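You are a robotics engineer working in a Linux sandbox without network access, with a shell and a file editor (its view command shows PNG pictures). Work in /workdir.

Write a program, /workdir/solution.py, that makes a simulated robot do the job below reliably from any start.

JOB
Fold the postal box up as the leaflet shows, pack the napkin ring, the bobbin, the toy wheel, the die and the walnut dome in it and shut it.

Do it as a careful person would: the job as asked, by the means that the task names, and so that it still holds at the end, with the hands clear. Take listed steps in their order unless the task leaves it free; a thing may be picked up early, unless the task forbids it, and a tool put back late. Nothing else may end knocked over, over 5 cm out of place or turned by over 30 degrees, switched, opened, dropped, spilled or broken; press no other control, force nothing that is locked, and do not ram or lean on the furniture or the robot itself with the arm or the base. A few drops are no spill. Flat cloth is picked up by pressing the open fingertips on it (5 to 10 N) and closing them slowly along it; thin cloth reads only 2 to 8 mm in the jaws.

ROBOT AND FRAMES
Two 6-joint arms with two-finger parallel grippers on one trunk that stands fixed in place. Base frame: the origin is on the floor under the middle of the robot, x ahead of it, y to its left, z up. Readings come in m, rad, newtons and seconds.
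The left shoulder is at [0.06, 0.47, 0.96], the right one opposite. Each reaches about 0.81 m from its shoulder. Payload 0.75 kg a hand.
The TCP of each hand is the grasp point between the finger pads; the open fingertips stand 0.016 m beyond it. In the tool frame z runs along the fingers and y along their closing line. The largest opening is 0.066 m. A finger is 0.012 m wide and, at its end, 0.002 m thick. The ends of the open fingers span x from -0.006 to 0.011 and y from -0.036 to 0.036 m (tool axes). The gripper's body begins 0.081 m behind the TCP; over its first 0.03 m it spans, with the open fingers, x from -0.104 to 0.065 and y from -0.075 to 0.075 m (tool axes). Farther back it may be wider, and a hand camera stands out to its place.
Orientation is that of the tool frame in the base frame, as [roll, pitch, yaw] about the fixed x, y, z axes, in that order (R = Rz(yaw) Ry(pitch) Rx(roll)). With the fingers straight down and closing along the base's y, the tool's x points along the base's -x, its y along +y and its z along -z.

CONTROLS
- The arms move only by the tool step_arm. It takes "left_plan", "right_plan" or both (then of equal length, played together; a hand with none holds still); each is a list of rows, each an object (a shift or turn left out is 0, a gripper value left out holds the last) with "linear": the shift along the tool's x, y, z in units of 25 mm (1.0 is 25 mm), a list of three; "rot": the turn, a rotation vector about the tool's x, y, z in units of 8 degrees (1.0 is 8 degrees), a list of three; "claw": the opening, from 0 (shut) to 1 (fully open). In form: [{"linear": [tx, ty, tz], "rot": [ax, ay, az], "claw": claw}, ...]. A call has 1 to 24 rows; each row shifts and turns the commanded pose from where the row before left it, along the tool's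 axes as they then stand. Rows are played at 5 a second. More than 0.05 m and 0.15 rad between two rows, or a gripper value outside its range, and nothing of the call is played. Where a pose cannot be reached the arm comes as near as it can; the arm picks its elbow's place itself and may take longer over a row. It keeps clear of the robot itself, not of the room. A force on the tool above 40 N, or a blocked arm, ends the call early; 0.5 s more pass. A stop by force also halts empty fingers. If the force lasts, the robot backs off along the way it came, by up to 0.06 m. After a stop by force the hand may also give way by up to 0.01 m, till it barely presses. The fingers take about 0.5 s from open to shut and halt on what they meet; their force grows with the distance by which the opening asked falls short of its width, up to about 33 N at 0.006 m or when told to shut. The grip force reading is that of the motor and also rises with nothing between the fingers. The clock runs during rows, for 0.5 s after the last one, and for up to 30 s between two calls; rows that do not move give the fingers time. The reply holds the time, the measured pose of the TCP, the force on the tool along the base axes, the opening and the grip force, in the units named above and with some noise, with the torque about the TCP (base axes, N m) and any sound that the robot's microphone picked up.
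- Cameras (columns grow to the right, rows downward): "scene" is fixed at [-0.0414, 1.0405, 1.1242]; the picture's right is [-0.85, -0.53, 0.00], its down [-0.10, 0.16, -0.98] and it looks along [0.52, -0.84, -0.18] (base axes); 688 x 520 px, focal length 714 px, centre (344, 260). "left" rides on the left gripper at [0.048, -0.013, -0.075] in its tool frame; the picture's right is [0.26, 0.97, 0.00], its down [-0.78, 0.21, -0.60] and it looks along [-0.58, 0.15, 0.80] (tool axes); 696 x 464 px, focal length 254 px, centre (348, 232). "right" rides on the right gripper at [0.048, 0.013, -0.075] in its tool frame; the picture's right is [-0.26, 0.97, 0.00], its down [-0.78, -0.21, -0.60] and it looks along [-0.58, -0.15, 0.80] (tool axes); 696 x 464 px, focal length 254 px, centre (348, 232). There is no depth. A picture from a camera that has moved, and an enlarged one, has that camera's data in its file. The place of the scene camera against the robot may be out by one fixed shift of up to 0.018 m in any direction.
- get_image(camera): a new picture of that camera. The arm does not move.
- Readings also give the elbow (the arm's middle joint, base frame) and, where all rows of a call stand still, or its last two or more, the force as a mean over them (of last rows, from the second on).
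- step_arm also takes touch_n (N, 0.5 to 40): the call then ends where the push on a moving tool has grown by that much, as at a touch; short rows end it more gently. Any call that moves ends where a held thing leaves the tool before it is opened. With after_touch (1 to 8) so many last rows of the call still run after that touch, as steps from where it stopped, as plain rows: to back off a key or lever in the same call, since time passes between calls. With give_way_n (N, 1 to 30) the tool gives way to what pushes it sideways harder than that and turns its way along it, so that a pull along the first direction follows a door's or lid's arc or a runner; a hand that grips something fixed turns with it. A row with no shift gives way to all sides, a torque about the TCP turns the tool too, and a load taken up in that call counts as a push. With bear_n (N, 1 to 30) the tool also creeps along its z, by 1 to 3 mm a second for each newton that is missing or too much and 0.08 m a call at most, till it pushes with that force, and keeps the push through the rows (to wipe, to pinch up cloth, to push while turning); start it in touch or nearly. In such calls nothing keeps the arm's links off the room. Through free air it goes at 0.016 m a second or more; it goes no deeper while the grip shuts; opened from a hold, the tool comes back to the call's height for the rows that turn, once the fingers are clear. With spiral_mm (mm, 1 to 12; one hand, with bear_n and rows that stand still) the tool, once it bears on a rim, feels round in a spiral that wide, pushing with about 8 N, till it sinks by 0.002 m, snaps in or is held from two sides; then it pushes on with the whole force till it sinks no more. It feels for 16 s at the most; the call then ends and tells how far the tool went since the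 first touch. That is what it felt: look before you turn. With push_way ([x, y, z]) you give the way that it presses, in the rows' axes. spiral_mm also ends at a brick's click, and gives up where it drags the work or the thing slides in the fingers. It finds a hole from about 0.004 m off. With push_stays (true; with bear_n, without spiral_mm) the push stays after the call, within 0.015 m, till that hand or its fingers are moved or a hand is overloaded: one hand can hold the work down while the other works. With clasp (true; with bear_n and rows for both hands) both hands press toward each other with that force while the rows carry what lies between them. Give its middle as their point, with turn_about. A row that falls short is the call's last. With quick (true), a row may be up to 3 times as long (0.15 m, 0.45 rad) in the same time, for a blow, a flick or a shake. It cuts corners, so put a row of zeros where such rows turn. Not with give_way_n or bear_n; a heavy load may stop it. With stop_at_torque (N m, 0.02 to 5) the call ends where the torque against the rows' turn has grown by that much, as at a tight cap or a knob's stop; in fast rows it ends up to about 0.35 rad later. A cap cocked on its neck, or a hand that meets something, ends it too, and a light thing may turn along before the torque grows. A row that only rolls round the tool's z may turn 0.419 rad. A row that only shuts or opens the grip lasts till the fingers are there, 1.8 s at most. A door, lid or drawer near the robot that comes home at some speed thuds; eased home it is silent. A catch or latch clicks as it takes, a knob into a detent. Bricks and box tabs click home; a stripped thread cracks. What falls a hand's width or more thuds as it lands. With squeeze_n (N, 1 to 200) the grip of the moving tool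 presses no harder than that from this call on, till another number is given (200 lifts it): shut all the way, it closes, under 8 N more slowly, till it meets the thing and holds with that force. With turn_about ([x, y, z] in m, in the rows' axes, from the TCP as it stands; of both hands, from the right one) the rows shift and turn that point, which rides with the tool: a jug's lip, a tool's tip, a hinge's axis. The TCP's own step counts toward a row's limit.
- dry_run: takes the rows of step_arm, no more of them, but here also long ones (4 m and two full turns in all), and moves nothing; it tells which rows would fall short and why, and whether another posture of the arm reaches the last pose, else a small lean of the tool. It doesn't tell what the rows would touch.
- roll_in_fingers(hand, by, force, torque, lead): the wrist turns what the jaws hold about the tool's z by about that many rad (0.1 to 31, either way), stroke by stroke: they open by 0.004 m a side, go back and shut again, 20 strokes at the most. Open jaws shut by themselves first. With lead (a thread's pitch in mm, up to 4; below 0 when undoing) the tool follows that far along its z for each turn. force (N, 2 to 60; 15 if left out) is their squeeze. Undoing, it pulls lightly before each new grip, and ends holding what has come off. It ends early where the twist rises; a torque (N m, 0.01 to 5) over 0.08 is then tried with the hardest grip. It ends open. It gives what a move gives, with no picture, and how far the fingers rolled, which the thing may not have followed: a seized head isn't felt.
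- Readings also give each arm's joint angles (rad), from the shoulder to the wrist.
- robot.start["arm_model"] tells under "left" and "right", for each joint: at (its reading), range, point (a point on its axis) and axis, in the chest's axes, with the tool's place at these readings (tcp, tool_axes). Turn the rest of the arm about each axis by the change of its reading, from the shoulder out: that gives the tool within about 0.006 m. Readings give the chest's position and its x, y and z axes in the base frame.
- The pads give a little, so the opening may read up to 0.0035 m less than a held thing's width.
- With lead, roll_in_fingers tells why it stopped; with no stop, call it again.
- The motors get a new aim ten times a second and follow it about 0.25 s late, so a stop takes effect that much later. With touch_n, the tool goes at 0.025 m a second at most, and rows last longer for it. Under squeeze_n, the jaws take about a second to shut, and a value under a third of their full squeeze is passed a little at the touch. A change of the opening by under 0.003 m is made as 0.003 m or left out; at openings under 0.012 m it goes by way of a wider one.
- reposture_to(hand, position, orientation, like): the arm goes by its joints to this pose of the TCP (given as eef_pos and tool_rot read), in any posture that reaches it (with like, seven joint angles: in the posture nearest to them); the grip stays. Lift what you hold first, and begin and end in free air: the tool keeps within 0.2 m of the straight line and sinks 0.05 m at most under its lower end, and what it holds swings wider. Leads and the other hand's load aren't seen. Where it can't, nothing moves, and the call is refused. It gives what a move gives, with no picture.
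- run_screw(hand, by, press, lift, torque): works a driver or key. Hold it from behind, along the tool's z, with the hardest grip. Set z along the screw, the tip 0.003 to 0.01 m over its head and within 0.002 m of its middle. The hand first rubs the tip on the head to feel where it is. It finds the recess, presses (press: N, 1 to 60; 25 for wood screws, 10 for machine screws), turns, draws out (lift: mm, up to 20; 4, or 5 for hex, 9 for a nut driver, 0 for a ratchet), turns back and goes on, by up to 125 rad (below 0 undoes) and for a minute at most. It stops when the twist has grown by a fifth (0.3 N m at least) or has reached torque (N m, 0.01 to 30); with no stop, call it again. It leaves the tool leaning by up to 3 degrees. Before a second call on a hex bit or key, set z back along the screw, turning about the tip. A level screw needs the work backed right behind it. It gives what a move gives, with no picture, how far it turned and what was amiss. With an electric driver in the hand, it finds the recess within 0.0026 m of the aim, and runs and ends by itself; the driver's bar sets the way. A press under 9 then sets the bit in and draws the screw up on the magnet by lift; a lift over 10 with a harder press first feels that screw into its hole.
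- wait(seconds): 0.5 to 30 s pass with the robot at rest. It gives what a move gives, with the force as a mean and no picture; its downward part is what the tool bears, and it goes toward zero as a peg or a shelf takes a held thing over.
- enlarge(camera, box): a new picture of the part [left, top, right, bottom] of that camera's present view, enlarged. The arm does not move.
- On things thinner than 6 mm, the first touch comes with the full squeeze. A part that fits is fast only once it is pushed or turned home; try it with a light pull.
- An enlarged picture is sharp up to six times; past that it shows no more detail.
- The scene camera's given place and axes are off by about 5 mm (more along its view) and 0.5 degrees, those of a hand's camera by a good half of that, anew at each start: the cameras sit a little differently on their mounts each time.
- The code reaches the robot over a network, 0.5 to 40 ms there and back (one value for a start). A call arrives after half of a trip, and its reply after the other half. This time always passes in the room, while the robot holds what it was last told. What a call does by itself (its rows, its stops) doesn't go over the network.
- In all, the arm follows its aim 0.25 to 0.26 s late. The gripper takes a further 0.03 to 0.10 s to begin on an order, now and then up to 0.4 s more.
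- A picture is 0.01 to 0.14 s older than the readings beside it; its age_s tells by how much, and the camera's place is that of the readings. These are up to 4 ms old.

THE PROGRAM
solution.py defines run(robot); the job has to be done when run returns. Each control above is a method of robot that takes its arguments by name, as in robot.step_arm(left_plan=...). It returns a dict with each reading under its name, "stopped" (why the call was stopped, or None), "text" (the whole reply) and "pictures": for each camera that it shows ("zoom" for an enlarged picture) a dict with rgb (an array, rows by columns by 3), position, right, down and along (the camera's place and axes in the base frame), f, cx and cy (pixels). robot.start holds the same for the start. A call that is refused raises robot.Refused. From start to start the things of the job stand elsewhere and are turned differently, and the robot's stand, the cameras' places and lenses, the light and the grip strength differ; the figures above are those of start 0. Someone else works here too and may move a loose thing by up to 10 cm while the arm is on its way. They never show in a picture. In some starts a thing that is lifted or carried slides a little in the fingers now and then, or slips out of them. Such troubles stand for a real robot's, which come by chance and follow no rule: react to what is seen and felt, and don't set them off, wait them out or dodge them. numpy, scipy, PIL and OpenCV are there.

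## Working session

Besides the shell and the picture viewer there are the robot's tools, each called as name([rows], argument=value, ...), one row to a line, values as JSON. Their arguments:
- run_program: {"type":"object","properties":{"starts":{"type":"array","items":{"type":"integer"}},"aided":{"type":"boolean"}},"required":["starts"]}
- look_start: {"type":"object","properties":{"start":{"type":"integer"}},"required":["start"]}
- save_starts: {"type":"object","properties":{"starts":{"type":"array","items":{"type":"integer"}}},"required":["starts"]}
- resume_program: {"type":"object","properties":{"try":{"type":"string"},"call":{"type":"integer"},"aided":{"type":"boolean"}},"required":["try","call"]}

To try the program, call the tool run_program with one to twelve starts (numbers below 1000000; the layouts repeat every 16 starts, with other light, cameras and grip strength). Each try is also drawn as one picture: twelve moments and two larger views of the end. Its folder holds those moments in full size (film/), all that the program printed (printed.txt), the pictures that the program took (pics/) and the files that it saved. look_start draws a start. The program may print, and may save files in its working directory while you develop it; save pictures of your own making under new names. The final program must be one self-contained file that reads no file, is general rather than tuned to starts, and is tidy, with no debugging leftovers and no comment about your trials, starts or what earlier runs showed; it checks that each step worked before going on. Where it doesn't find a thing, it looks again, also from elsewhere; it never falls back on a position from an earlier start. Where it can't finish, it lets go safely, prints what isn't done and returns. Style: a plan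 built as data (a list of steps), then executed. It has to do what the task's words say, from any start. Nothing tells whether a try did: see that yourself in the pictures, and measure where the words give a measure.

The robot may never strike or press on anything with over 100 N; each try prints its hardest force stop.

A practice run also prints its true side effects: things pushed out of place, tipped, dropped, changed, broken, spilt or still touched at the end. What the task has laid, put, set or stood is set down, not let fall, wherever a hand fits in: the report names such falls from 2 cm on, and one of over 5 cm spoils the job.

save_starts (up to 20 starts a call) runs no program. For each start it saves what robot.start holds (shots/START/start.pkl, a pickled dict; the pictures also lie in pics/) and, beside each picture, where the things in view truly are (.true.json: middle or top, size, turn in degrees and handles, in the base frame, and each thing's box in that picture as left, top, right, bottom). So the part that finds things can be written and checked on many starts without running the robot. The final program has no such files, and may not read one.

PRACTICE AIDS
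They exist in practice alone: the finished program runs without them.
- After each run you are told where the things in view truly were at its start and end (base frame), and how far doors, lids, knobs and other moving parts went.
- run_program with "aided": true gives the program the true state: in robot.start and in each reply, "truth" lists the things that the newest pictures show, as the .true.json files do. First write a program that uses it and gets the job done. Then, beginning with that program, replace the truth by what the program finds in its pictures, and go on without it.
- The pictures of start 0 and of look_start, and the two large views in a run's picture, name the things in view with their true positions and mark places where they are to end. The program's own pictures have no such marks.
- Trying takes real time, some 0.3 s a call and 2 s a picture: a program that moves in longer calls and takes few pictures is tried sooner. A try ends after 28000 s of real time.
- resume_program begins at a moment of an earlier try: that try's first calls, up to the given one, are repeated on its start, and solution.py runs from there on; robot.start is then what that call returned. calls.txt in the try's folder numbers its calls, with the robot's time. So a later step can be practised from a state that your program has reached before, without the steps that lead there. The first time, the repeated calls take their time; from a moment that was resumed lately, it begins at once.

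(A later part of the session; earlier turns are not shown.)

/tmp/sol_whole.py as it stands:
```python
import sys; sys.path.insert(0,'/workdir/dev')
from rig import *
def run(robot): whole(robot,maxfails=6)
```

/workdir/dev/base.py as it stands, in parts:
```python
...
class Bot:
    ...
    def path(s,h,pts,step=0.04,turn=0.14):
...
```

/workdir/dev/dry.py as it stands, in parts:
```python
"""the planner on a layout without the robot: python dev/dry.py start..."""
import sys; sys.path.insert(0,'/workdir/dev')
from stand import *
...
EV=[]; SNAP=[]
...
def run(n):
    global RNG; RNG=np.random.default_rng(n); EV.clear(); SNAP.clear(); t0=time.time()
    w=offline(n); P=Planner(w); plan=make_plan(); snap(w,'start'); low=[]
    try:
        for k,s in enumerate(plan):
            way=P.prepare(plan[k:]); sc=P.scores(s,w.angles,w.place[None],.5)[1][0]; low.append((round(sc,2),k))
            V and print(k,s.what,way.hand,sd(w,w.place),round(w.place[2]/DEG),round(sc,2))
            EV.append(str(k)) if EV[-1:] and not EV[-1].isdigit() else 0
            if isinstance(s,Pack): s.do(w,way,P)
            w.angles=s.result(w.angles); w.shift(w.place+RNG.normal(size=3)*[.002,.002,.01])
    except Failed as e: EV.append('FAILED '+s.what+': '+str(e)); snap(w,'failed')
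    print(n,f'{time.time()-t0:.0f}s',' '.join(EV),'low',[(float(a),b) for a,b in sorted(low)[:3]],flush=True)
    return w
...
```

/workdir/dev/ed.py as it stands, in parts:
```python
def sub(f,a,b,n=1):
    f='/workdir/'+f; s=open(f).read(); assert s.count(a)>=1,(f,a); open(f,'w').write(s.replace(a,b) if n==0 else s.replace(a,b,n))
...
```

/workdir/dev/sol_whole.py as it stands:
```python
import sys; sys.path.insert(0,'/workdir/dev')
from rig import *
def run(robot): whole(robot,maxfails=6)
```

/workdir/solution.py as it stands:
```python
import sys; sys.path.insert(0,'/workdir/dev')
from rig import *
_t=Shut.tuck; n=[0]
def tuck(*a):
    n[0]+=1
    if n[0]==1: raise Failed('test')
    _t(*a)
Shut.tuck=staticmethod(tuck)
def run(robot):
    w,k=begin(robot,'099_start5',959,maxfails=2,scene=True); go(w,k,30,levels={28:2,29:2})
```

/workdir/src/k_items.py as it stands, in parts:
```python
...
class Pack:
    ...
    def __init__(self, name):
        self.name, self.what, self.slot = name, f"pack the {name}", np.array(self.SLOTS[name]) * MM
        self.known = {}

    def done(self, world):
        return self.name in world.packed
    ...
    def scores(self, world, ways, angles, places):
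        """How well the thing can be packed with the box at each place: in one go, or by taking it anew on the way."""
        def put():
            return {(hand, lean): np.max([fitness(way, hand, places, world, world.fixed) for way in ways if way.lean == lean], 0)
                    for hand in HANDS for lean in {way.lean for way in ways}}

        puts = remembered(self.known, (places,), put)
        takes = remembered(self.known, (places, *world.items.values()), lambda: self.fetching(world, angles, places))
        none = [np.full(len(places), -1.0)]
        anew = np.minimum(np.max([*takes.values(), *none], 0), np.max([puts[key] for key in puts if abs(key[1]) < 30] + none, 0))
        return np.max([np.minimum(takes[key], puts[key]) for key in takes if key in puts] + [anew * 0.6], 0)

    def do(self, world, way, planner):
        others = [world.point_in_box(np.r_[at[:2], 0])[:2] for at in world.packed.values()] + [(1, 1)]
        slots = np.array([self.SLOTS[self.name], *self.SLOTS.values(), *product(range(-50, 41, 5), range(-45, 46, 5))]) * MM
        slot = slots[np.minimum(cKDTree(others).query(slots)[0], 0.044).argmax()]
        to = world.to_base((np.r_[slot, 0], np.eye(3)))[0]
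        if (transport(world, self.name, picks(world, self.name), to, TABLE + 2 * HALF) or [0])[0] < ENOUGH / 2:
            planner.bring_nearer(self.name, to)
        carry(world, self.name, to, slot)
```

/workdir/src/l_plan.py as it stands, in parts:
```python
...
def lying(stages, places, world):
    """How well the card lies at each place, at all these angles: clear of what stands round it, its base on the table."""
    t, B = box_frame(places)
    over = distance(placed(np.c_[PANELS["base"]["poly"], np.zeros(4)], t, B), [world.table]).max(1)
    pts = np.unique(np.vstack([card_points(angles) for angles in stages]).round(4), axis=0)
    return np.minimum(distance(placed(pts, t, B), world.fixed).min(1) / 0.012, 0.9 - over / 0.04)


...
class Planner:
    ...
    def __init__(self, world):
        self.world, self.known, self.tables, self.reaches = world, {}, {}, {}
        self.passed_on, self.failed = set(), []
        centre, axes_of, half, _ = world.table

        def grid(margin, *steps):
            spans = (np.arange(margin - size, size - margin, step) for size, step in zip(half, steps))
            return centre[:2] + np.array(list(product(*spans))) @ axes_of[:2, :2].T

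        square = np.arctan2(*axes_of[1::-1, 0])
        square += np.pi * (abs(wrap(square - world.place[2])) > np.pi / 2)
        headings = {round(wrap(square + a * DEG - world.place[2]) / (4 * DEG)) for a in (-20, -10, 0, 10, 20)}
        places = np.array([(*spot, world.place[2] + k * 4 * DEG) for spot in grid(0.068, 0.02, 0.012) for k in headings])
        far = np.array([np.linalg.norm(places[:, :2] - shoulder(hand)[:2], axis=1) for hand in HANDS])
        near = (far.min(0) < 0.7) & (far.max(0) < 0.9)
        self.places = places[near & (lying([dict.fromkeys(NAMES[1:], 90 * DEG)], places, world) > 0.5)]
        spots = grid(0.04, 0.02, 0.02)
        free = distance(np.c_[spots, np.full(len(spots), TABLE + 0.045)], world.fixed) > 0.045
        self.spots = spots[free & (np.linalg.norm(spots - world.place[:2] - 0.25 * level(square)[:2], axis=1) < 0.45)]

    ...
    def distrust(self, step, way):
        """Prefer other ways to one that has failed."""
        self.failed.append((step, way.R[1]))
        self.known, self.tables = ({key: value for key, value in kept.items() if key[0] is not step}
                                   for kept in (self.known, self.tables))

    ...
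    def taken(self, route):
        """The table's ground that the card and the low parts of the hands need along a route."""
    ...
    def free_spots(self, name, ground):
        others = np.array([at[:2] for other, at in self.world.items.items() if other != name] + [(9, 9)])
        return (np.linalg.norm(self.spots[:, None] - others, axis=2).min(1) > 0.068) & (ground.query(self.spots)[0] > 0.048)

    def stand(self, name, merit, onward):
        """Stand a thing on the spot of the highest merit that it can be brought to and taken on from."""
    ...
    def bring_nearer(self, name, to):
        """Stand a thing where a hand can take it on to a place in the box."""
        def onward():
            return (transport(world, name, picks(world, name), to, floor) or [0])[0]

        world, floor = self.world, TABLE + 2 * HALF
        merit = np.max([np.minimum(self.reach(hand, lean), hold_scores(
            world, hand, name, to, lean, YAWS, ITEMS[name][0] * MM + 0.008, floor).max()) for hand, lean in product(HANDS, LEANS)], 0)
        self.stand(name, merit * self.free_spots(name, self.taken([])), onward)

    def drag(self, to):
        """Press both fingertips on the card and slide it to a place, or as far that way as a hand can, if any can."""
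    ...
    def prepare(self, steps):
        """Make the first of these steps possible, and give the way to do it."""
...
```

```bash
cd /workdir && python - <<'E'
import sys; sys.path.insert(0,'/workdir/dev')
from ed import *
sub('src/l_plan.py','0.9 - over / 0.04)','0.95 - over / 0.07)')
sub('src/l_plan.py','grid(0.068, 0.02, 0.012)','grid(0.05, 0.02, 0.012)')
sub('src/l_plan.py','places, world) > 0.5)]','places, world) > 0.45)]')
sub('src/l_plan.py','''        self.stand(name, merit * self.free_spots(name, self.taken([])), onward)

    def drag''','''        return self.stand(name, merit * self.free_spots(name, self.taken([])), onward)

    def drag''')
sub('src/k_items.py','''        self.known = {}

    def done''','''        self.known, self.relays = {}, list(product(HANDS, HANDS))   # which hand may leave the thing for which

    def done''')
sub('src/k_items.py','''        anew = np.minimum(np.max([*takes.values(), *none], 0), np.max([puts[key] for key in puts if abs(key[1]) < 30] + none, 0))
        return np.max([np.minimum(takes[key], puts[key]) for key in takes if key in puts] + [anew * 0.6], 0)
''','''        anew = [0.6 * np.minimum(np.max([takes[key] for key in takes if key[0] == first] + none, 0),
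                                 np.max([puts[key] for key in puts if key[0] == second and abs(key[1]) < 30] + none, 0))
                for first, second in self.relays]
        return np.max([np.minimum(takes[key], puts[key]) for key in takes if key in puts] + anew + none, 0)
''')
sub('src/k_items.py','''            planner.bring_nearer(self.name, to)
''','''            if not planner.bring_nearer(self.name, to):
                self.relays = [(hand, hand) for hand in HANDS] * (len(self.relays) > 2)
''')
sub('dev/dry.py','''            if isinstance(s,Pack): s.do(w,way,P)
''','''            for t in range(4*isinstance(s,Pack)):
                try: s.do(w,way,P); break
                except Failed as e:
                    if t==3: raise
                    EV.append('X'); P.distrust(s,way); way=P.prepare(plan[k:])
''')
E
OMP_NUM_THREADS=1 timeout 570 bash -c 'for n in 0 14; do python dev/dry.py $n & done; wait'
```

```text
0 156s D10 0 pnL12:1.2 ptL34:0.7 D18 6 D16 D1 7 D6 8 D20 11 D5 12 D4 14 D12 D6 15 D8 D6 23 PnL34:0.7 24 PbL24:1.1 25 PtL24:0.4 26 pdL42:0.8 PdL24:0.9 27 pwL42:0.6 PwL0:0.8 28 low [(0.27, 7), (0.44, 27), (0.49, 17)]
14 173s D12 0 pnL12:1.1 D18 6 D16 7 D10 8 pbL24:1.2 D19 11 D4 12 D2 13 D3 14 D16 15 D8 D1 21 X ptL42:0.6 D8 PnL34:0.5 24 PbL24:1.1 25 PtL24:0.6 26 PdL24:0.3 27 pwL34:1.0 PwL0:0.7 28 low [(0.37, 14), (0.42, 27), (0.51, 7)]
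```

```bash
cd /workdir && cp dev/sol_whole.py solution.py
```

```text
(no output)
```

run_program(starts=[0,14,8,9,10,11,12,13,15,2,4,6], aided=true)

```text
start 0: the program did not end by itself; ended at 56 s after 23 calls; force stops 0; side effects: none; picture: runs/103_start0/film.png
truly, at the start (base frame, m): postal box middle [0.539, -0.195, 0.741], turned 179.0 degrees; napkin ring middle [0.47, 0.077, 0.754], turned -84.0 degrees; postal box inside top [0.539, -0.196, 0.743], turned 179.0 degrees; bobbin middle [0.589, 0.221, 0.756], turned -76.0 degrees; toy wheel middle [0.591, 0.071, 0.75], turned -118.0 degrees; die middle [0.695, 0.192, 0.755], turned -42.0 degrees; walnut dome middle [0.663, 0.124, 0.754], turned -111.0 degrees; postal box right front ear middle [0.438, -0.083, 0.741], turned to -0.0 degrees (shut 90.0, open 0.0); cross divider middle [0.328, 0.602, 0.771], turned -90.0 degrees; cross divider middle [0.28, 0.602, 0.771], turned -90.0 degrees; postal box right side middle [0.436, -0.193, 0.741], turned to 0.0 degrees (shut 90.0, open 0.0); cross divider middle [0.376, 0.602, 0.771], turned -90.0 degrees; small slotted board middle [0.328, 0.603, 0.749], turned -90.0 degrees; postal box front wall middle [0.541, -0.086, 0.741], turned to -0.0 degrees (shut 90.0, open 0.0); postal box wall top middle [0.541, -0.061, 0.741], turned to 0.0 degrees (shut 90.0, open 0.0); postal box inner wall middle [0.541, -0.037, 0.741], turned to 0.0 degrees (shut 90.0, open 0.0)
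truly, at the end (base frame, m): postal box middle [0.539, -0.195, 0.741], turned 179.0 degrees; napkin ring middle [0.47, 0.077, 0.754], turned -84.0 degrees; postal box inside top [0.539, -0.196, 0.743], turned 179.0 degrees; bobbin middle [0.589, 0.221, 0.756], turned -76.0 degrees; toy wheel middle [0.591, 0.071, 0.75], turned -118.0 degrees; die middle [0.695, 0.192, 0.755], turned -42.0 degrees; walnut dome middle [0.663, 0.124, 0.754], turned -111.0 degrees; postal box inner wall middle [0.541, -0.037, 0.741], turned to 0.0 degrees (shut 90.0, open 0.0); postal box wall top middle [0.541, -0.061, 0.741], turned to 0.0 degrees (shut 90.0, open 0.0); postal box front wall middle [0.541, -0.086, 0.741], turned to -0.0 degrees (shut 90.0, open 0.0); postal box right front ear middle [0.438, -0.083, 0.741], turned to -0.0 degrees (shut 90.0, open 0.0); brass corner pin middle [0.347, 0.433, 0.788], turned -90.0 degrees; pine bay lid middle [0.546, 0.468, 0.756], turned -90.0 degrees; walnut bay lid middle [0.46, 0.468, 0.756], turned -90.0 degrees; postal box left front ear middle [0.644, -0.086, 0.741], turned to -0.0 degrees (shut 90.0, open 0.0); brass corner pin middle [0.299, 0.433, 0.788], turned -90.0 degrees
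truly, parts that move: postal box right front ear turns from 90 (shut) to 0 (open) degrees: -0 at the start, -0 to -0 on the way, -0 at the end; postal box right side turns from 90 (shut) to 0 (open) degrees: 0 at the start, 0 to 0 on the way, 0 at the end; postal box front wall turns from 90 (shut) to 0 (open) degrees: -0 at the start, -0 to -0 on the way, -0 at the end; postal box wall top turns from 90 (shut) to 0 (open) degrees: 0 at the start, 0 to 0 on the way, 0 at the end; postal box inner wall turns from 90 (shut) to 0 (open) degrees: 0 at the start, 0 to 0 on the way, 0 at the end; postal box back wall turns from 90 (shut) to 0 (open) degrees: -0 at the start, -0 to -0 on the way, -0 at the end; postal box left back ear turns from 90 (shut) to 0 (open) degrees: 0 at the start, 0 to 0 on the way, 0 at the end; postal box left side turns from 90 (shut) to 0 (open) degrees: 0 at the start, 0 to 0 on the way, 0 at the end

start 14: the program did not end by itself; ended at 526 s after 240 calls; force stops 0; side effects: none; picture: runs/103_start14/film.png
truly, at the start (base frame, m): postal box middle [0.531, -0.196, 0.741], turned -175.0 degrees; napkin ring middle [0.456, 0.033, 0.754], turned -90.0 degrees; postal box inside top [0.531, -0.197, 0.743], turned -175.0 degrees; bobbin middle [0.549, 0.169, 0.756], turned -86.0 degrees; toy wheel middle [0.604, 0.059, 0.75], turned -82.0 degrees; die middle [0.572, 0.23, 0.755], turned -72.0 degrees; walnut dome middle [0.642, 0.137, 0.754], turned -84.0 degrees; postal box right side middle [0.428, -0.205, 0.741], turned to 0.0 degrees (shut 90.0, open 0.0); postal box right front ear middle [0.418, -0.095, 0.741], turned to -0.0 degrees (shut 90.0, open 0.0); postal box right back ear middle [0.438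, -0.312, 0.741], turned to 0.0 degrees (shut 90.0, open 0.0); postal box front wall middle [0.521, -0.088, 0.741], turned to -0.0 degrees (shut 90.0, open 0.0); postal box wall top middle [0.519, -0.063, 0.741], turned to 0.0 degrees (shut 90.0, open 0.0); postal box inner wall middle [0.517, -0.039, 0.741], turned to 0.0 degrees (shut 90.0, open 0.0); postal box back wall middle [0.54, -0.304, 0.741], turned to -0.0 degrees (shut 90.0, open 0.0); brass corner pin middle [0.347, 0.433, 0.788], turned -90.0 degrees; brass corner pin middle [0.299, 0.433, 0.788], turned -90.0 degrees
truly, at the end (base frame, m): postal box middle [0.495, -0.199, 0.741], turned -174.0 degrees; napkin ring middle [0.629, 0.285, 0.754], turned -60.0 degrees; postal box inside top [0.495, -0.201, 0.743], turned -174.0 degrees; bobbin middle [0.549, 0.169, 0.756], turned -86.0 degrees; toy wheel middle [0.604, 0.059, 0.75], turned -82.0 degrees; die middle [0.572, 0.23, 0.755], turned -72.0 degrees; walnut dome middle [0.642, 0.137, 0.754], turned -84.0 degrees; pine bay lid middle [0.546, 0.468, 0.756], turned -90.0 degrees; walnut bay lid middle [0.46, 0.468, 0.756], turned -90.0 degrees; brass corner pin middle [0.347, 0.433, 0.788], turned -90.0 degrees; brass corner pin middle [0.347, 0.481, 0.788], turned -90.0 degrees; walnut bay lid middle [0.546, 0.608, 0.756], turned -90.0 degrees; drilled pin block middle [0.323, 0.457, 0.758], turned -90.0 degrees; brass corner pin middle [0.299, 0.433, 0.788], turned -90.0 degrees; postal box inner wall middle [0.477, -0.042, 0.742], turned to -0.0 degrees (shut 90.0, open 0.0); postal box left front ear middle [0.572, -0.08, 0.762], turned to -14.0 degrees (shut 90.0, open 0.0)
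truly, parts that move: postal box right side turns from 90 (shut) to 0 (open) degrees: 0 at the start, 0 to 152.4 on the way, 85.9 at the end; postal box right front ear turns from 90 (shut) to 0 (open) degrees: -0 at the start, -41.8 to 0.4 on the way, -17.5 at the end; postal box right back ear turns from 90 (shut) to 0 (open) degrees: 0 at the start, -42.2 to 0.7 on the way, -17.8 at the end; postal box front wall turns from 90 (shut) to 0 (open) degrees: -0 at the start, -0 to 0.5 on the way, 0.2 at the end; postal box wall top turns from 90 (shut) to 0 (open) degrees: 0 at the start, -0.2 to 0 on the way, -0.2 at the end; postal box inner wall turns from 90 (shut) to 0 (open) degrees: 0 at the start, 0 to 0 on the way, -0 at the end; postal box back wall turns from 90 (shut) to 0 (open) degrees: -0 at the start, -0 to 0.3 on the way, 0 at the end; postal box left front ear turns from 90 (shut) to 0 (open) degrees: -0 at the start, -33.3 to 0.4 on the way, -14 at the end

start 8: the program did not end by itself; ended at 60 s after 25 calls; force stops 0; side effects: none; picture: runs/103_start8/film.png
truly, at the start (base frame, m): postal box middle [0.265, -0.175, 0.741], turned 138.0 degrees; napkin ring middle [0.471, -0.032, 0.754], turned -155.0 degrees; postal box inside top [0.264, -0.176, 0.743], turned 138.0 degrees; bobbin middle [0.555, 0.063, 0.756], turned -162.0 degrees; toy wheel middle [0.509, -0.136, 0.75], turned -169.0 degrees; die middle [0.579, -0.002, 0.755], turned -113.0 degrees; walnut dome middle [0.568, -0.097, 0.754], turned -155.0 degrees; leaflet middle [0.44, -0.408, 0.873], turned -136.0 degrees; postal box left side middle [0.342, -0.244, 0.741], turned to 0.0 degrees (shut 90.0, open 0.0); postal box left front ear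 middle [0.415, -0.161, 0.741], turned to -0.0 degrees (shut 90.0, open 0.0); postal box left back ear middle [0.27, -0.324, 0.741], turned to 0.0 degrees (shut 90.0, open 0.0); postal box right front ear middle [0.261, -0.024, 0.741], turned to -0.0 degrees (shut 90.0, open 0.0); postal box inner wall middle [0.369, -0.057, 0.741], turned to 0.0 degrees (shut 90.0, open 0.0); postal box wall top middle [0.353, -0.076, 0.741], turned to 0.0 degrees (shut 90.0, open 0.0); postal box front wall middle [0.337, -0.094, 0.741], turned to -0.0 degrees (shut 90.0, open 0.0); postal box back wall middle [0.193, -0.256, 0.741], turned to -0.0 degrees (shut 90.0, open 0.0)
truly, at the end (base frame, m): postal box middle [0.265, -0.175, 0.741], turned 138.0 degrees; napkin ring middle [0.471, -0.032, 0.754], turned -155.0 degrees; postal box inside top [0.264, -0.176, 0.743], turned 138.0 degrees; bobbin middle [0.555, 0.063, 0.756], turned -162.0 degrees; toy wheel middle [0.509, -0.136, 0.75], turned -169.0 degrees; die middle [0.579, -0.002, 0.755], turned -113.0 degrees; walnut dome middle [0.568, -0.097, 0.754], turned -155.0 degrees; postal box left front ear middle [0.415, -0.161, 0.741], turned to -0.0 degrees (shut 90.0, open 0.0); leaflet middle [0.44, -0.408, 0.873], turned -136.0 degrees; postal box inner wall middle [0.369, -0.057, 0.741], turned to 0.0 degrees (shut 90.0, open 0.0); postal box left side middle [0.342, -0.244, 0.741], turned to 0.0 degrees (shut 90.0, open 0.0); postal box wall top middle [0.353, -0.076, 0.741], turned to 0.0 degrees (shut 90.0, open 0.0); postal box front wall middle [0.337, -0.094, 0.741], turned to -0.0 degrees (shut 90.0, open 0.0); postal box left back ear middle [0.27, -0.324, 0.741], turned to 0.0 degrees (shut 90.0, open 0.0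); postal box right front ear middle [0.261, -0.024, 0.741], turned to -0.0 degrees (shut 90.0, open 0.0); brass corner pin middle [0.518, 0.378, 0.788], turned -135.0 degrees
truly, parts that move: postal box left side turns from 90 (shut) to 0 (open) degrees: 0 at the start, 0 to 0 on the way, 0 at the end; postal box left front ear turns from 90 (shut) to 0 (open) degrees: -0 at the start, -0 to -0 on the way, -0 at the end; postal box left back ear turns from 90 (shut) to 0 (open) degrees: 0 at the start, 0 to 0 on the way, 0 at the end; postal box right front ear turns from 90 (shut) to 0 (open) degrees: -0 at the start, -0 to -0 on the way, -0 at the end; postal box inner wall turns from 90 (shut) to 0 (open) degrees: 0 at the start, 0 to 0 on the way, 0 at the end; postal box wall top turns from 90 (shut) to 0 (open) degrees: 0 at the start, 0 to 0 on the way, 0 at the end; postal box front wall turns from 90 (shut) to 0 (open) degrees: -0 at the start, -0 to -0 on the way, -0 at the end; postal box back wall turns from 90 (shut) to 0 (open) degrees: -0 at the start, -0 to -0 on the way, -0 at the end

start 9: the program did not end by itself; ended at 58 s after 24 calls; force stops 0; side effects: none; picture: runs/103_start9/film.png
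truly, at the start (base frame, m): postal box middle [0.305, -0.189, 0.741], turned 125.0 degrees; napkin ring middle [0.467, -0.006, 0.754], turned -119.0 degrees; postal box inside top [0.303, -0.19, 0.743], turned 125.0 degrees; bobbin middle [0.499, 0.078, 0.756], turned -147.0 degrees; toy wheel middle [0.503, -0.073, 0.75], turned -99.0 degrees; die middle [0.617, -0.068, 0.755], turned -158.0 degrees; walnut dome middle [0.568, -0.173, 0.754], turned -121.0 degrees; leaflet middle [0.418, -0.435, 0.873], turned -135.0 degrees; postal box right front ear middle [0.336, -0.042, 0.741], turned to -0.0 degrees (shut 90.0, open 0.0); postal box left side middle [0.364, -0.274, 0.741], turned to 0.0 degrees (shut 90.0, open 0.0); postal box left front ear middle [0.454, -0.21, 0.741], turned to -0.0 degrees (shut 90.0, open 0.0); postal box inner wall middle [0.434, -0.099, 0.741], turned to 0.0 degrees (shut 90.0, open 0.0); postal box wall top middle [0.414, -0.113, 0.741], turned to 0.0 degrees (shut 90.0, open 0.0); postal box left back ear middle [0.276, -0.335, 0.741], turned to 0.0 degrees (shut 90.0, open 0.0); postal box right side middle [0.245, -0.105, 0.741], turned to 0.0 degrees (shut 90.0, open 0.0); postal box front wall middle [0.393, -0.127, 0.741], turned to -0.0 degrees (shut 90.0, open 0.0)
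truly, at the end (base frame, m): postal box middle [0.305, -0.189, 0.741], turned 125.0 degrees; napkin ring middle [0.467, -0.006, 0.754], turned -119.0 degrees; postal box inside top [0.303, -0.19, 0.743], turned 125.0 degrees; bobbin middle [0.499, 0.078, 0.756], turned -147.0 degrees; toy wheel middle [0.503, -0.073, 0.75], turned -99.0 degrees; die middle [0.617, -0.068, 0.755], turned -158.0 degrees; walnut dome middle [0.568, -0.173, 0.754], turned -121.0 degrees; postal box inner wall middle [0.434, -0.099, 0.741], turned to 0.0 degrees (shut 90.0, open 0.0); postal box wall top middle [0.414, -0.113, 0.741], turned to 0.0 degrees (shut 90.0, open 0.0); postal box front wall middle [0.393, -0.127, 0.741], turned to -0.0 degrees (shut 90.0, open 0.0); postal box left front ear middle [0.454, -0.21, 0.741], turned to -0.0 degrees (shut 90.0, open 0.0); postal box right front ear middle [0.336, -0.042, 0.741], turned to -0.0 degrees (shut 90.0, open 0.0); postal box left side middle [0.364, -0.274, 0.741], turned to 0.0 degrees (shut 90.0, open 0.0); postal box right side middle [0.245, -0.105, 0.741], turned to 0.0 degrees (shut 90.0, open 0.0); leaflet middle [0.418, -0.435, 0.873], turned -135.0 degrees; brass corner pin middle [0.518, 0.378, 0.788], turned -135.0 degrees
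truly, parts that move: postal box right front ear turns from 90 (shut) to 0 (open) degrees: -0 at the start, -0 to -0 on the way, -0 at the end; postal box left side turns from 90 (shut) to 0 (open) degrees: 0 at the start, 0 to 0 on the way, 0 at the end; postal box left front ear turns from 90 (shut) to 0 (open) degrees: -0 at the start, -0 to -0 on the way, -0 at the end; postal box inner wall turns from 90 (shut) to 0 (open) degrees: 0 at the start, 0 to 0 on the way, 0 at the end; postal box wall top turns from 90 (shut) to 0 (open) degrees: 0 at the start, 0 to 0 on the way, 0 at the end; postal box left back ear turns from 90 (shut) to 0 (open) degrees: 0 at the start, 0 to 0 on the way, 0 at the end; postal box right side turns from 90 (shut) to 0 (open) degrees: 0 at the start, 0 to 0 on the way, 0 at the end; postal box front wall turns from 90 (shut) to 0 (open) degrees: -0 at the start, -0 to -0 on the way, -0 at the end

start 10: the program ran to its end; ended at 1813 s after 920 calls; force stops 0; side effects: none; picture: runs/103_start10/film.png
truly, at the start (base frame, m): postal box middle [0.258, -0.25, 0.741], turned 133.0 degrees; napkin ring middle [0.496, -0.037, 0.754], turned -132.0 degrees; postal box inside top [0.257, -0.252, 0.743], turned 133.0 degrees; bobbin middle [0.514, 0.044, 0.756], turned -129.0 degrees; toy wheel middle [0.485, -0.138, 0.75], turned -158.0 degrees; die middle [0.576, 0.009, 0.755], turned -133.0 degrees; walnut dome middle [0.561, -0.088, 0.754], turned -121.0 degrees; leaflet middle [0.41, -0.431, 0.873], turned -135.0 degrees; postal box left front ear middle [0.409, -0.252, 0.741], turned to -0.0 degrees (shut 90.0, open 0.0); postal box left side middle [0.328, -0.326, 0.741], turned to 0.0 degrees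 (shut 90.0, open 0.0); postal box left back ear middle [0.249, -0.399, 0.741], turned to 0.0 degrees (shut 90.0, open 0.0); postal box front wall middle [0.338, -0.177, 0.741], turned to -0.0 degrees (shut 90.0, open 0.0); postal box wall top middle [0.356, -0.16, 0.741], turned to 0.0 degrees (shut 90.0, open 0.0); postal box inner wall middle [0.374, -0.144, 0.741], turned to 0.0 degrees (shut 90.0, open 0.0); postal box right front ear middle [0.27, -0.1, 0.741], turned to -0.0 degrees (shut 90.0, open 0.0); postal box back wall middle [0.179, -0.324, 0.741], turned to -0.0 degrees (shut 90.0, open 0.0)
truly, at the end (base frame, m): postal box middle [0.432, -0.014, 0.741], turned 148.0 degrees; napkin ring middle [0.439, -0.064, 0.757], turned 145.0 degrees; postal box inside top [0.431, -0.015, 0.743], turned 148.0 degrees; bobbin middle [0.429, -0.015, 0.759], turned 152.0 degrees; toy wheel middle [0.381, -0.03, 0.753], turned -117.0 degrees; die middle [0.47, -0.008, 0.758], turned -168.0 degrees; walnut dome middle [0.417, 0.029, 0.757], turned -80.0 degrees; leaflet middle [0.41, -0.431, 0.873], turned -135.0 degrees; postal box lid flap middle [0.342, -0.156, 0.935], turned to 66.3 degrees (shut 90.0, open 0.0); brass corner pin middle [0.518, 0.378, 0.788], turned -135.0 degrees; brass corner pin middle [0.552, 0.412, 0.788], turned -135.0 degrees; postal box left lid wing middle [0.422, -0.167, 0.857], turned to 100.5 degrees (shut 90.0, open 0.0); brass corner pin middle [0.552, 0.344, 0.788], turned -135.0 degrees; postal box lid middle [0.352, -0.139, 0.848], turned to 21.1 degrees (shut 90.0, open 0.0); brass corner pin middle [0.586, 0.378, 0.788], turned -135.0 degrees; drilled pin block middle [0.552, 0.378, 0.758], turned -135.0 degrees
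truly, parts that move: postal box left front ear turns from 90 (shut) to 0 (open) degrees: -0 at the start, -32.3 to 172 on the way, 90.9 at the end; postal box left side turns from 90 (shut) to 0 (open) degrees: 0 at the start, 0 to 149.8 on the way, 88.7 at the end; postal box left back ear turns from 90 (shut) to 0 (open) degrees: 0 at the start, -32.8 to 171.7 on the way, 88.5 at the end; postal box front wall turns from 90 (shut) to 0 (open) degrees: -0 at the start, -2.4 to 91 on the way, 89.4 at the end; postal box wall top turns from 90 (shut) to 0 (open) degrees: 0 at the start, -0.3 to 82.5 on the way, 81.6 at the end; postal box inner wall turns from 90 (shut) to 0 (open) degrees: 0 at the start, -1.5 to 133 on the way, 97.3 at the end; postal box right front ear turns from 90 (shut) to 0 (open) degrees: -0 at the start, -31.7 to 172 on the way, 89.9 at the end; postal box back wall turns from 90 (shut) to 0 (open) degrees: -0 at the start, -2.2 to 90.7 on the way, 46.1 at the end

start 11: the program ran to its end; ended at 1822 s after 919 calls; force stops 1, the hardest at 40 N; side effects: none; picture: runs/103_start11/film.png
truly, at the start (base frame, m): postal box middle [0.317, -0.192, 0.741], turned 139.0 degrees; napkin ring middle [0.454, 0.048, 0.754], turned -151.0 degrees; postal box inside top [0.316, -0.193, 0.743], turned 139.0 degrees; bobbin middle [0.566, 0.068, 0.756], turned -143.0 degrees; toy wheel middle [0.487, -0.028, 0.75], turned -164.0 degrees; die middle [0.603, -0.064, 0.755], turned -113.0 degrees; walnut dome middle [0.541, -0.111, 0.754], turned -99.0 degrees; postal box right side middle [0.239, -0.125, 0.741], turned to 0.0 degrees (shut 90.0, open 0.0); postal box front wall middle [0.388, -0.11, 0.741],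 turned to -0.0 degrees (shut 90.0, open 0.0); postal box right front ear middle [0.311, -0.041, 0.741], turned to -0.0 degrees (shut 90.0, open 0.0); postal box wall top middle [0.404, -0.091, 0.741], turned to 0.0 degrees (shut 90.0, open 0.0); postal box left side middle [0.395, -0.259, 0.741], turned to 0.0 degrees (shut 90.0, open 0.0); postal box back wall middle [0.246, -0.274, 0.741], turned to -0.0 degrees (shut 90.0, open 0.0); postal box inner wall middle [0.42, -0.072, 0.741], turned to 0.0 degrees (shut 90.0, open 0.0); postal box left front ear middle [0.467, -0.175, 0.741], turned to -0.0 degrees (shut 90.0, open 0.0); postal box right back ear middle [0.169, -0.206, 0.741], turned to 0.0 degrees (shut 90.0, open 0.0)
truly, at the end (base frame, m): postal box middle [0.451, 0.005, 0.741], turned 143.0 degrees; postal box inside top [0.45, 0.004, 0.743], turned 143.0 degrees; leaflet middle [0.42, -0.425, 0.873], turned -135.0 degrees
truly, parts that move: postal box right side turns from 90 (shut) to 0 (open) degrees: 0 at the start, 0 to 152.2 on the way, 89.5 at the end; postal box front wall turns from 90 (shut) to 0 (open) degrees: -0 at the start, -2.5 to 90.8 on the way, 89.4 at the end; postal box right front ear turns from 90 (shut) to 0 (open) degrees: -0 at the start, -40.9 to 172 on the way, 89.5 at the end; postal box wall top turns from 90 (shut) to 0 (open) degrees: 0 at the start, -0.5 to 83.3 on the way, 82.9 at the end; postal box left side turns from 90 (shut) to 0 (open) degrees: 0 at the start, 0 to 151.9 on the way, 89.5 at the end; postal box back wall turns from 90 (shut) to 0 (open) degrees: -0 at the start, -1.8 to 90.6 on the way, 87.2 at the end; postal box inner wall turns from 90 (shut) to 0 (open) degrees: 0 at the start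, -1.1 to 116.7 on the way, 96.1 at the end; postal box left front ear turns from 90 (shut) to 0 (open) degrees: -0 at the start, -39.9 to 171 on the way, 89.5 at the end

start 12: the program ran to its end; ended at 1880 s after 941 calls; force stops 2, the hardest at 40 N; side effects: none; picture: runs/103_start12/film.png
truly, at the start (base frame, m): postal box middle [0.277, -0.225, 0.741], turned 135.0 degrees; napkin ring middle [0.415, -0.021, 0.754], turned -156.0 degrees; postal box inside top [0.276, -0.227, 0.743], turned 135.0 degrees; bobbin middle [0.515, 0.066, 0.756], turned -105.0 degrees; toy wheel middle [0.492, -0.065, 0.75], turned -113.0 degrees; die middle [0.546, -0.118, 0.755], turned -159.0 degrees; walnut dome middle [0.606, -0.071, 0.754], turned -168.0 degrees; leaflet middle [0.399, -0.445, 0.873], turned -136.0 degrees; postal box left side middle [0.35, -0.299, 0.741], turned to 0.0 degrees (shut 90.0, open 0.0); postal box left front ear middle [0.428, -0.221, 0.741], turned to -0.0 degrees (shut 90.0, open 0.0); postal box left back ear middle [0.274, -0.374, 0.741], turned to 0.0 degrees (shut 90.0, open 0.0); postal box front wall middle [0.354, -0.149, 0.741], turned to -0.0 degrees (shut 90.0, open 0.0); postal box back wall middle [0.201, -0.302, 0.741], turned to -0.0 degrees (shut 90.0, open 0.0); postal box wall top middle [0.372, -0.132, 0.741], turned to 0.0 degrees (shut 90.0, open 0.0); postal box right front ear middle [0.283, -0.075, 0.741], turned to -0.0 degrees (shut 90.0, open 0.0); postal box inner wall middle [0.389, -0.114, 0.741], turned to 0.0 degrees (shut 90.0, open 0.0)
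truly, at the end (base frame, m): postal box middle [0.42, -0.018, 0.741], turned 146.0 degrees; postal box inside top [0.419, -0.019, 0.743], turned 146.0 degrees; leaflet middle [0.399, -0.445, 0.873], turned -136.0 degrees
truly, parts that move: postal box left side turns from 90 (shut) to 0 (open) degrees: 0 at the start, 0 to 152.2 on the way, 89.4 at the end; postal box left front ear turns from 90 (shut) to 0 (open) degrees: -0 at the start, -44.4 to 171.4 on the way, 89.5 at the end; postal box left back ear turns from 90 (shut) to 0 (open) degrees: 0 at the start, -45 to 166.8 on the way, 89.8 at the end; postal box front wall turns from 90 (shut) to 0 (open) degrees: -0 at the start, -2.5 to 90.9 on the way, 89.5 at the end; postal box back wall turns from 90 (shut) to 0 (open) degrees: -0 at the start, -1.1 to 90.6 on the way, 87.4 at the end; postal box wall top turns from 90 (shut) to 0 (open) degrees: 0 at the start, -0.4 to 79.4 on the way, 78.5 at the end; postal box right front ear turns from 90 (shut) to 0 (open) degrees: -0 at the start, -28.2 to 172 on the way, 89.5 at the end; postal box inner wall turns from 90 (shut) to 0 (open) degrees: 0 at the start, 0 to 121.9 on the way, 100.4 at the end

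start 13: the program did not end by itself; ended at 54 s after 23 calls; force stops 0; side effects: none; picture: runs/103_start13/film.png
truly, at the start (base frame, m): postal box middle [0.27, -0.239, 0.741], turned 124.0 degrees; napkin ring middle [0.471, -0.063, 0.754], turned -118.0 degrees; postal box inside top [0.269, -0.24, 0.743], turned 124.0 degrees; bobbin middle [0.488, 0.062, 0.756], turned -115.0 degrees; toy wheel middle [0.36, -0.028, 0.75], turned -165.0 degrees; die middle [0.533, -0.163, 0.755], turned -89.0 degrees; walnut dome middle [0.569, -0.092, 0.754], turned -126.0 degrees; leaflet middle [0.42, -0.425, 0.873], turned -135.0 degrees; postal box left side middle [0.327, -0.325, 0.741], turned to 0.0 degrees (shut 90.0, open 0.0); postal box left front ear middle [0.419, -0.264, 0.741], turned to -0.0 degrees (shut 90.0, open 0.0); postal box right front ear middle [0.306, -0.092, 0.741], turned to -0.0 degrees (shut 90.0, open 0.0); postal box front wall middle [0.361, -0.179, 0.741], turned to -0.0 degrees (shut 90.0, open 0.0); postal box wall top middle [0.381, -0.166, 0.741], turned to -0.0 degrees (shut 90.0, open 0.0); postal box left back ear middle [0.237, -0.384, 0.741], turned to 0.0 degrees (shut 90.0, open 0.0); postal box inner wall middle [0.402, -0.152, 0.742], turned to 0.0 degrees (shut 90.0, open 0.0); postal box right side middle [0.213, -0.153, 0.741], turned to 0.0 degrees (shut 90.0, open 0.0)
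truly, at the end (base frame, m): postal box middle [0.27, -0.239, 0.741], turned 124.0 degrees; napkin ring middle [0.471, -0.063, 0.754], turned -118.0 degrees; postal box inside top [0.269, -0.24, 0.743], turned 124.0 degrees; bobbin middle [0.488, 0.062, 0.756], turned -115.0 degrees; toy wheel middle [0.36, -0.028, 0.75], turned -165.0 degrees; die middle [0.533, -0.163, 0.755], turned -89.0 degrees; walnut dome middle [0.569, -0.092, 0.754], turned -126.0 degrees; postal box inner wall middle [0.402, -0.152, 0.742], turned to 0.0 degrees (shut 90.0, open 0.0); postal box wall top middle [0.381, -0.166, 0.741], turned to -0.0 degrees (shut 90.0, open 0.0); postal box front wall middle [0.361, -0.179, 0.741], turned to -0.0 degrees (shut 90.0, open 0.0); postal box left front ear middle [0.419, -0.264, 0.741], turned to -0.0 degrees (shut 90.0, open 0.0); postal box right front ear middle [0.306, -0.092, 0.741], turned to -0.0 degrees (shut 90.0, open 0.0); postal box left side middle [0.327, -0.325, 0.741], turned to 0.0 degrees (shut 90.0, open 0.0); leaflet middle [0.42, -0.425, 0.873], turned -135.0 degrees; postal box right side middle [0.213, -0.153, 0.741], turned to 0.0 degrees (shut 90.0, open 0.0); postal box back wall middle [0.18, -0.299, 0.741], turned to -0.0 degrees (shut 90.0, open 0.0)
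truly, parts that move: postal box left side turns from 90 (shut) to 0 (open) degrees: 0 at the start, 0 to 0 on the way, 0 at the end; postal box left front ear turns from 90 (shut) to 0 (open) degrees: -0 at the start, -0 to -0 on the way, -0 at the end; postal box right front ear turns from 90 (shut) to 0 (open) degrees: -0 at the start, -0 to -0 on the way, -0 at the end; postal box front wall turns from 90 (shut) to 0 (open) degrees: -0 at the start, -0 to -0 on the way, -0 at the end; postal box wall top turns from 90 (shut) to 0 (open) degrees: -0 at the start, -0 to -0 on the way, -0 at the end; postal box left back ear turns from 90 (shut) to 0 (open) degrees: 0 at the start, 0 to 0 on the way, 0 at the end; postal box inner wall turns from 90 (shut) to 0 (open) degrees: 0 at the start, 0 to 0 on the way, 0 at the end; postal box right side turns from 90 (shut) to 0 (open) degrees: 0 at the start, 0 to 0 on the way, 0 at the end

start 15: the program did not end by itself; ended at 605 s after 276 calls; force stops 0; side effects: none; picture: runs/103_start15/film.png
truly, at the start (base frame, m): postal box middle [0.308, -0.209, 0.741], turned 140.0 degrees; napkin ring middle [0.46, 0.038, 0.754], turned -167.0 degrees; postal box inside top [0.307, -0.211, 0.743], turned 140.0 degrees; bobbin middle [0.519, 0.08, 0.756], turned -146.0 degrees; toy wheel middle [0.514, -0.096, 0.75], turned -135.0 degrees; die middle [0.545, 0.003, 0.755], turned -97.0 degrees; walnut dome middle [0.591, -0.114, 0.754], turned -120.0 degrees; leaflet middle [0.424, -0.413, 0.873], turned -133.0 degrees; postal box left side middle [0.388, -0.276, 0.741], turned to 0.0 degrees (shut 90.0, open 0.0); postal box left front ear middle [0.458, -0.191, 0.741], turned to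 -0.0 degrees (shut 90.0, open 0.0); postal box left back ear middle [0.319, -0.358, 0.741], turned to 0.0 degrees (shut 90.0, open 0.0); postal box front wall middle [0.378, -0.126, 0.741], turned to -0.0 degrees (shut 90.0, open 0.0); postal box back wall middle [0.239, -0.293, 0.741], turned to -0.0 degrees (shut 90.0, open 0.0); postal box wall top middle [0.394, -0.107, 0.741], turned to 0.0 degrees (shut 90.0, open 0.0); postal box inner wall middle [0.409, -0.088, 0.741], turned to 0.0 degrees (shut 90.0, open 0.0); postal box right side middle [0.229, -0.143, 0.741], turned to 0.0 degrees (shut 90.0, open 0.0)
truly, at the end (base frame, m): postal box middle [0.347, -0.115, 0.742], turned 138.0 degrees; napkin ring middle [0.625, 0.152, 0.754], turned -151.0 degrees; bobbin middle [0.519, 0.08, 0.756], turned -146.0 degrees; toy wheel middle [0.554, -0.174, 0.75], turned -149.0 degrees; die middle [0.649, -0.158, 0.755], turned 179.0 degrees; walnut dome middle [0.591, -0.114, 0.754], turned -120.0 degrees; postal box right front ear middle [0.36, -0.017, 0.765], turned to 91.2 degrees (shut 90.0, open 0.0); postal box right side middle [0.285, -0.06, 0.763], turned to 86.3 degrees (shut 90.0, open 0.0); postal box inner wall middle [0.452, 0.002, 0.741], turned to 0.5 degrees (shut 90.0, open 0.0); postal box front wall middle [0.419, -0.035, 0.742], turned to -0.7 degrees (shut 90.0, open 0.0); postal box left front ear middle [0.444, -0.091, 0.765], turned to 90.5 degrees (shut 90.0, open 0.0); postal box wall top middle [0.436, -0.016, 0.742], turned to 0.1 degrees (shut 90.0, open 0.0); postal box left side middle [0.409, -0.171, 0.763], turned to 86.0 degrees (shut 90.0, open 0.0); postal box right back ear middle [0.21, -0.136, 0.762], turned to -13.9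 degrees (shut 90.0, open 0.0); postal box back wall middle [0.275, -0.196, 0.742], turned to 0.1 degrees (shut 90.0, open 0.0); postal box left back ear middle [0.343, -0.255, 0.762], turned to -15.8 degrees (shut 90.0, open 0.0)
truly, parts that move: postal box left side turns from 90 (shut) to 0 (open) degrees: 0 at the start, 0 to 151.5 on the way, 86 at the end; postal box left front ear turns from 90 (shut) to 0 (open) degrees: -0 at the start, -39 to 170.7 on the way, 90.5 at the end; postal box left back ear turns from 90 (shut) to 0 (open) degrees: 0 at the start, -39.5 to 0.3 on the way, -15.8 at the end; postal box front wall turns from 90 (shut) to 0 (open) degrees: -0 at the start, -2.7 to 0.6 on the way, -0.7 at the end; postal box back wall turns from 90 (shut) to 0 (open) degrees: -0 at the start, -1.6 to 0.2 on the way, 0.1 at the end; postal box wall top turns from 90 (shut) to 0 (open) degrees: 0 at the start, -0.1 to 0.8 on the way, 0.1 at the end; postal box inner wall turns from 90 (shut) to 0 (open) degrees: 0 at the start, 0 to 1.6 on the way, 0.5 at the end; postal box right side turns from 90 (shut) to 0 (open) degrees: 0 at the start, 0 to 150.6 on the way, 86.3 at the end

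start 2: the program did not end by itself; ended at 66 s after 26 calls; force stops 0; side effects: none; picture: runs/103_start2/film.png
truly, at the start (base frame, m): postal box middle [0.293, -0.206, 0.741], turned 138.0 degrees; napkin ring middle [0.449, 0.036, 0.754], turned -128.0 degrees; postal box inside top [0.292, -0.207, 0.743], turned 138.0 degrees; bobbin middle [0.49, 0.09, 0.756], turned -117.0 degrees; toy wheel middle [0.46, -0.045, 0.75], turned -143.0 degrees; die middle [0.545, -0.037, 0.755], turned -132.0 degrees; walnut dome middle [0.59, -0.097, 0.754], turned -157.0 degrees; leaflet middle [0.411, -0.426, 0.873], turned -135.0 degrees; postal box left side middle [0.369, -0.275, 0.741], turned to 0.0 degrees (shut 90.0, open 0.0); postal box left front ear middle [0.444, -0.194, 0.741], turned to -0.0 degrees (shut 90.0, open 0.0); postal box right front ear middle [0.292, -0.055, 0.741], turned to -0.0 degrees (shut 90.0, open 0.0); postal box left back ear middle [0.296, -0.355, 0.741], turned to 0.0 degrees (shut 90.0, open 0.0); postal box inner wall middle [0.4, -0.089, 0.741], turned to 0.0 degrees (shut 90.0, open 0.0); postal box wall top middle [0.383, -0.107, 0.741], turned to 0.0 degrees (shut 90.0, open 0.0); postal box front wall middle [0.366, -0.126, 0.741], turned to -0.0 degrees (shut 90.0, open 0.0); postal box back wall middle [0.22, -0.286, 0.741], turned to -0.0 degrees (shut 90.0, open 0.0)
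truly, at the end (base frame, m): postal box middle [0.293, -0.206, 0.741], turned 138.0 degrees; napkin ring middle [0.449, 0.036, 0.754], turned -128.0 degrees; postal box inside top [0.292, -0.207, 0.743], turned 138.0 degrees; bobbin middle [0.49, 0.09, 0.756], turned -117.0 degrees; toy wheel middle [0.46, -0.045, 0.75], turned -143.0 degrees; die middle [0.545, -0.037, 0.755], turned -132.0 degrees; walnut dome middle [0.59, -0.097, 0.754], turned -157.0 degrees; brass corner pin middle [0.552, 0.344, 0.788], turned -135.0 degrees; brass corner pin middle [0.518, 0.378, 0.788], turned -135.0 degrees; brass corner pin middle [0.586, 0.378, 0.788], turned -135.0 degrees; drilled pin block middle [0.552, 0.378, 0.758], turned -135.0 degrees; brass corner pin middle [0.552, 0.412, 0.788], turned -135.0 degrees; walnut bay lid middle [0.656, 0.288, 0.756], turned -135.0 degrees; pine bay lid middle [0.717, 0.227, 0.756], turned -135.0 degrees; leaflet middle [0.411, -0.426, 0.873], turned -135.0 degrees; cross divider middle [0.692, 0.443, 0.771], turned -135.0 degrees
truly, parts that move: postal box left side turns from 90 (shut) to 0 (open) degrees: 0 at the start, 0 to 0 on the way, 0 at the end; postal box left front ear turns from 90 (shut) to 0 (open) degrees: -0 at the start, -0 to -0 on the way, -0 at the end; postal box right front ear turns from 90 (shut) to 0 (open) degrees: -0 at the start, -0 to -0 on the way, -0 at the end; postal box left back ear turns from 90 (shut) to 0 (open) degrees: 0 at the start, 0 to 0 on the way, 0 at the end; postal box inner wall turns from 90 (shut) to 0 (open) degrees: 0 at the start, 0 to 0 on the way, 0 at the end; postal box wall top turns from 90 (shut) to 0 (open) degrees: 0 at the start, 0 to 0 on the way, 0 at the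 end; postal box front wall turns from 90 (shut) to 0 (open) degrees: -0 at the start, -0 to -0 on the way, -0 at the end; postal box back wall turns from 90 (shut) to 0 (open) degrees: -0 at the start, -0 to -0 on the way, -0 at the end

start 4: the program did not end by itself; ended at 1192 s after 578 calls; force stops 0; side effects: none; picture: runs/103_start4/film.png
truly, at the start (base frame, m): postal box middle [0.295, -0.21, 0.741], turned 130.0 degrees; napkin ring middle [0.428, 0.033, 0.754], turned -147.0 degrees; postal box inside top [0.294, -0.211, 0.743], turned 130.0 degrees; bobbin middle [0.492, 0.074, 0.756], turned -161.0 degrees; toy wheel middle [0.491, -0.021, 0.75], turned -155.0 degrees; die middle [0.563, -0.118, 0.755], turned -114.0 degrees; walnut dome middle [0.592, -0.06, 0.754], turned -144.0 degrees; leaflet middle [0.407, -0.428, 0.873], turned -133.0 degrees; postal box left side middle [0.361, -0.289, 0.741], turned to 0.0 degrees (shut 90.0, open 0.0); postal box left front ear middle [0.446, -0.218, 0.741], turned to -0.0 degrees (shut 90.0, open 0.0); postal box left back ear middle [0.279, -0.358, 0.742], turned to 0.0 degrees (shut 90.0, open 0.0); postal box right front ear middle [0.313, -0.06, 0.741], turned to -0.0 degrees (shut 90.0, open 0.0); postal box front wall middle [0.378, -0.14, 0.741], turned to 0.0 degrees (shut 90.0, open 0.0); postal box wall top middle [0.397, -0.124, 0.741], turned to 0.0 degrees (shut 90.0, open 0.0); postal box inner wall middle [0.416, -0.109, 0.741], turned to 0.0 degrees (shut 90.0, open 0.0); postal box back wall middle [0.212, -0.28, 0.741], turned to -0.0 degrees (shut 90.0, open 0.0)
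truly, at the end (base frame, m): postal box middle [0.304, -0.162, 0.741], turned 129.0 degrees; napkin ring middle [0.633, -0.154, 0.754], turned -177.0 degrees; postal box inside top [0.303, -0.163, 0.743], turned 129.0 degrees; bobbin middle [0.56, -0.195, 0.756], turned 109.0 degrees; toy wheel middle [0.585, 0.08, 0.75], turned -170.0 degrees; die middle [0.563, -0.118, 0.755], turned -114.0 degrees; walnut dome middle [0.592, -0.06, 0.754], turned -144.0 degrees; postal box inner wall middle [0.377, -0.103, 0.787], turned to 88.3 degrees (shut 90.0, open 0.0); postal box right front ear middle [0.335, -0.065, 0.765], turned to 88.0 degrees (shut 90.0, open 0.0); postal box wall top middle [0.393, -0.091, 0.779], turned to 27.6 degrees (shut 90.0, open 0.0); postal box right side middle [0.252, -0.097, 0.763], turned to 86.1 degrees (shut 90.0, open 0.0); postal box front wall middle [0.382, -0.099, 0.759], turned to 52.4 degrees (shut 90.0, open 0.0); postal box left front ear middle [0.405, -0.153, 0.765], turned to 87.9 degrees (shut 90.0, open 0.0); postal box right back ear middle [0.202, -0.168, 0.765], turned to 88.8 degrees (shut 90.0, open 0.0); postal box left side middle [0.356, -0.227, 0.763], turned to 85.4 degrees (shut 90.0, open 0.0); postal box left back ear middle [0.276, -0.26, 0.765], turned to 89.2 degrees (shut 90.0, open 0.0)
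truly, parts that move: postal box left side turns from 90 (shut) to 0 (open) degrees: 0 at the start, 0 to 149 on the way, 85.4 at the end; postal box left front ear turns from 90 (shut) to 0 (open) degrees: -0 at the start, -29 to 166.9 on the way, 87.9 at the end; postal box left back ear turns from 90 (shut) to 0 (open) degrees: 0 at the start, -29.4 to 171.6 on the way, 89.2 at the end; postal box right front ear turns from 90 (shut) to 0 (open) degrees: -0 at the start, -34.7 to 172 on the way, 88 at the end; postal box front wall turns from 90 (shut) to 0 (open) degrees: 0 at the start, -3.9 to 90.7 on the way, 52.4 at the end; postal box wall top turns from 90 (shut) to 0 (open) degrees: 0 at the start, -1.9 to 60.7 on the way, 27.6 at the end; postal box inner wall turns from 90 (shut) to 0 (open) degrees: 0 at the start, -0.2 to 154.6 on the way, 88.3 at the end; postal box back wall turns from 90 (shut) to 0 (open) degrees: -0 at the start, -4.1 to 0.3 on the way, 0 at the end

start 6: the program ran to its end; ended at 1692 s after 870 calls; force stops 0; side effects: none; picture: runs/103_start6/film.png
truly, at the start (base frame, m): postal box middle [0.271, -0.194, 0.741], turned 127.0 degrees; napkin ring middle [0.447, -0.059, 0.754], turned -137.0 degrees; postal box inside top [0.27, -0.195, 0.743], turned 127.0 degrees; bobbin middle [0.453, 0.067, 0.756], turned -118.0 degrees; toy wheel middle [0.491, -0.11, 0.75], turned -134.0 degrees; die middle [0.597, -0.049, 0.755], turned -134.0 degrees; walnut dome middle [0.56, -0.086, 0.754], turned -141.0 degrees; leaflet middle [0.42, -0.425, 0.873], turned -135.0 degrees; postal box right front ear middle [0.298, -0.045, 0.741], turned to -0.0 degrees (shut 90.0, open 0.0); postal box left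 side middle [0.332, -0.277, 0.741], turned to 0.0 degrees (shut 90.0, open 0.0); postal box left front ear middle [0.421, -0.211, 0.741], turned to -0.0 degrees (shut 90.0, open 0.0); postal box inner wall middle [0.398, -0.1, 0.741], turned to 0.0 degrees (shut 90.0, open 0.0); postal box wall top middle [0.378, -0.114, 0.741], turned to -0.0 degrees (shut 90.0, open 0.0); postal box front wall middle [0.358, -0.129, 0.741], turned to -0.0 degrees (shut 90.0, open 0.0); postal box left back ear middle [0.246, -0.34, 0.741], turned to 0.0 degrees (shut 90.0, open 0.0); postal box back wall middle [0.184, -0.258, 0.741], turned to -0.0 degrees (shut 90.0, open 0.0)
truly, at the end (base frame, m): postal box middle [0.416, 0.001, 0.741], turned 145.0 degrees; postal box inside top [0.415, 0.0, 0.743], turned 145.0 degrees; leaflet middle [0.42, -0.425, 0.873], turned -135.0 degrees; drilled pin block middle [0.552, 0.378, 0.758], turned -135.0 degrees
truly, parts that move: postal box right front ear turns from 90 (shut) to 0 (open) degrees: -0 at the start, -32.6 to 169.7 on the way, 89.5 at the end; postal box left side turns from 90 (shut) to 0 (open) degrees: 0 at the start, 0 to 151.4 on the way, 89.5 at the end; postal box left front ear turns from 90 (shut) to 0 (open) degrees: -0 at the start, -38.4 to 171.1 on the way, 89.5 at the end; postal box inner wall turns from 90 (shut) to 0 (open) degrees: 0 at the start, 0 to 154.4 on the way, 98.8 at the end; postal box wall top turns from 90 (shut) to 0 (open) degrees: -0 at the start, -0.3 to 83 on the way, 80.1 at the end; postal box front wall turns from 90 (shut) to 0 (open) degrees: -0 at the start, -0.7 to 90.7 on the way, 89.4 at the end; postal box left back ear turns from 90 (shut) to 0 (open) degrees: 0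 at the start, -38.9 to 172 on the way, 90.1 at the end; postal box back wall turns from 90 (shut) to 0 (open) degrees: -0 at the start, -3.2 to 90.6 on the way, 87.6 at the end
```

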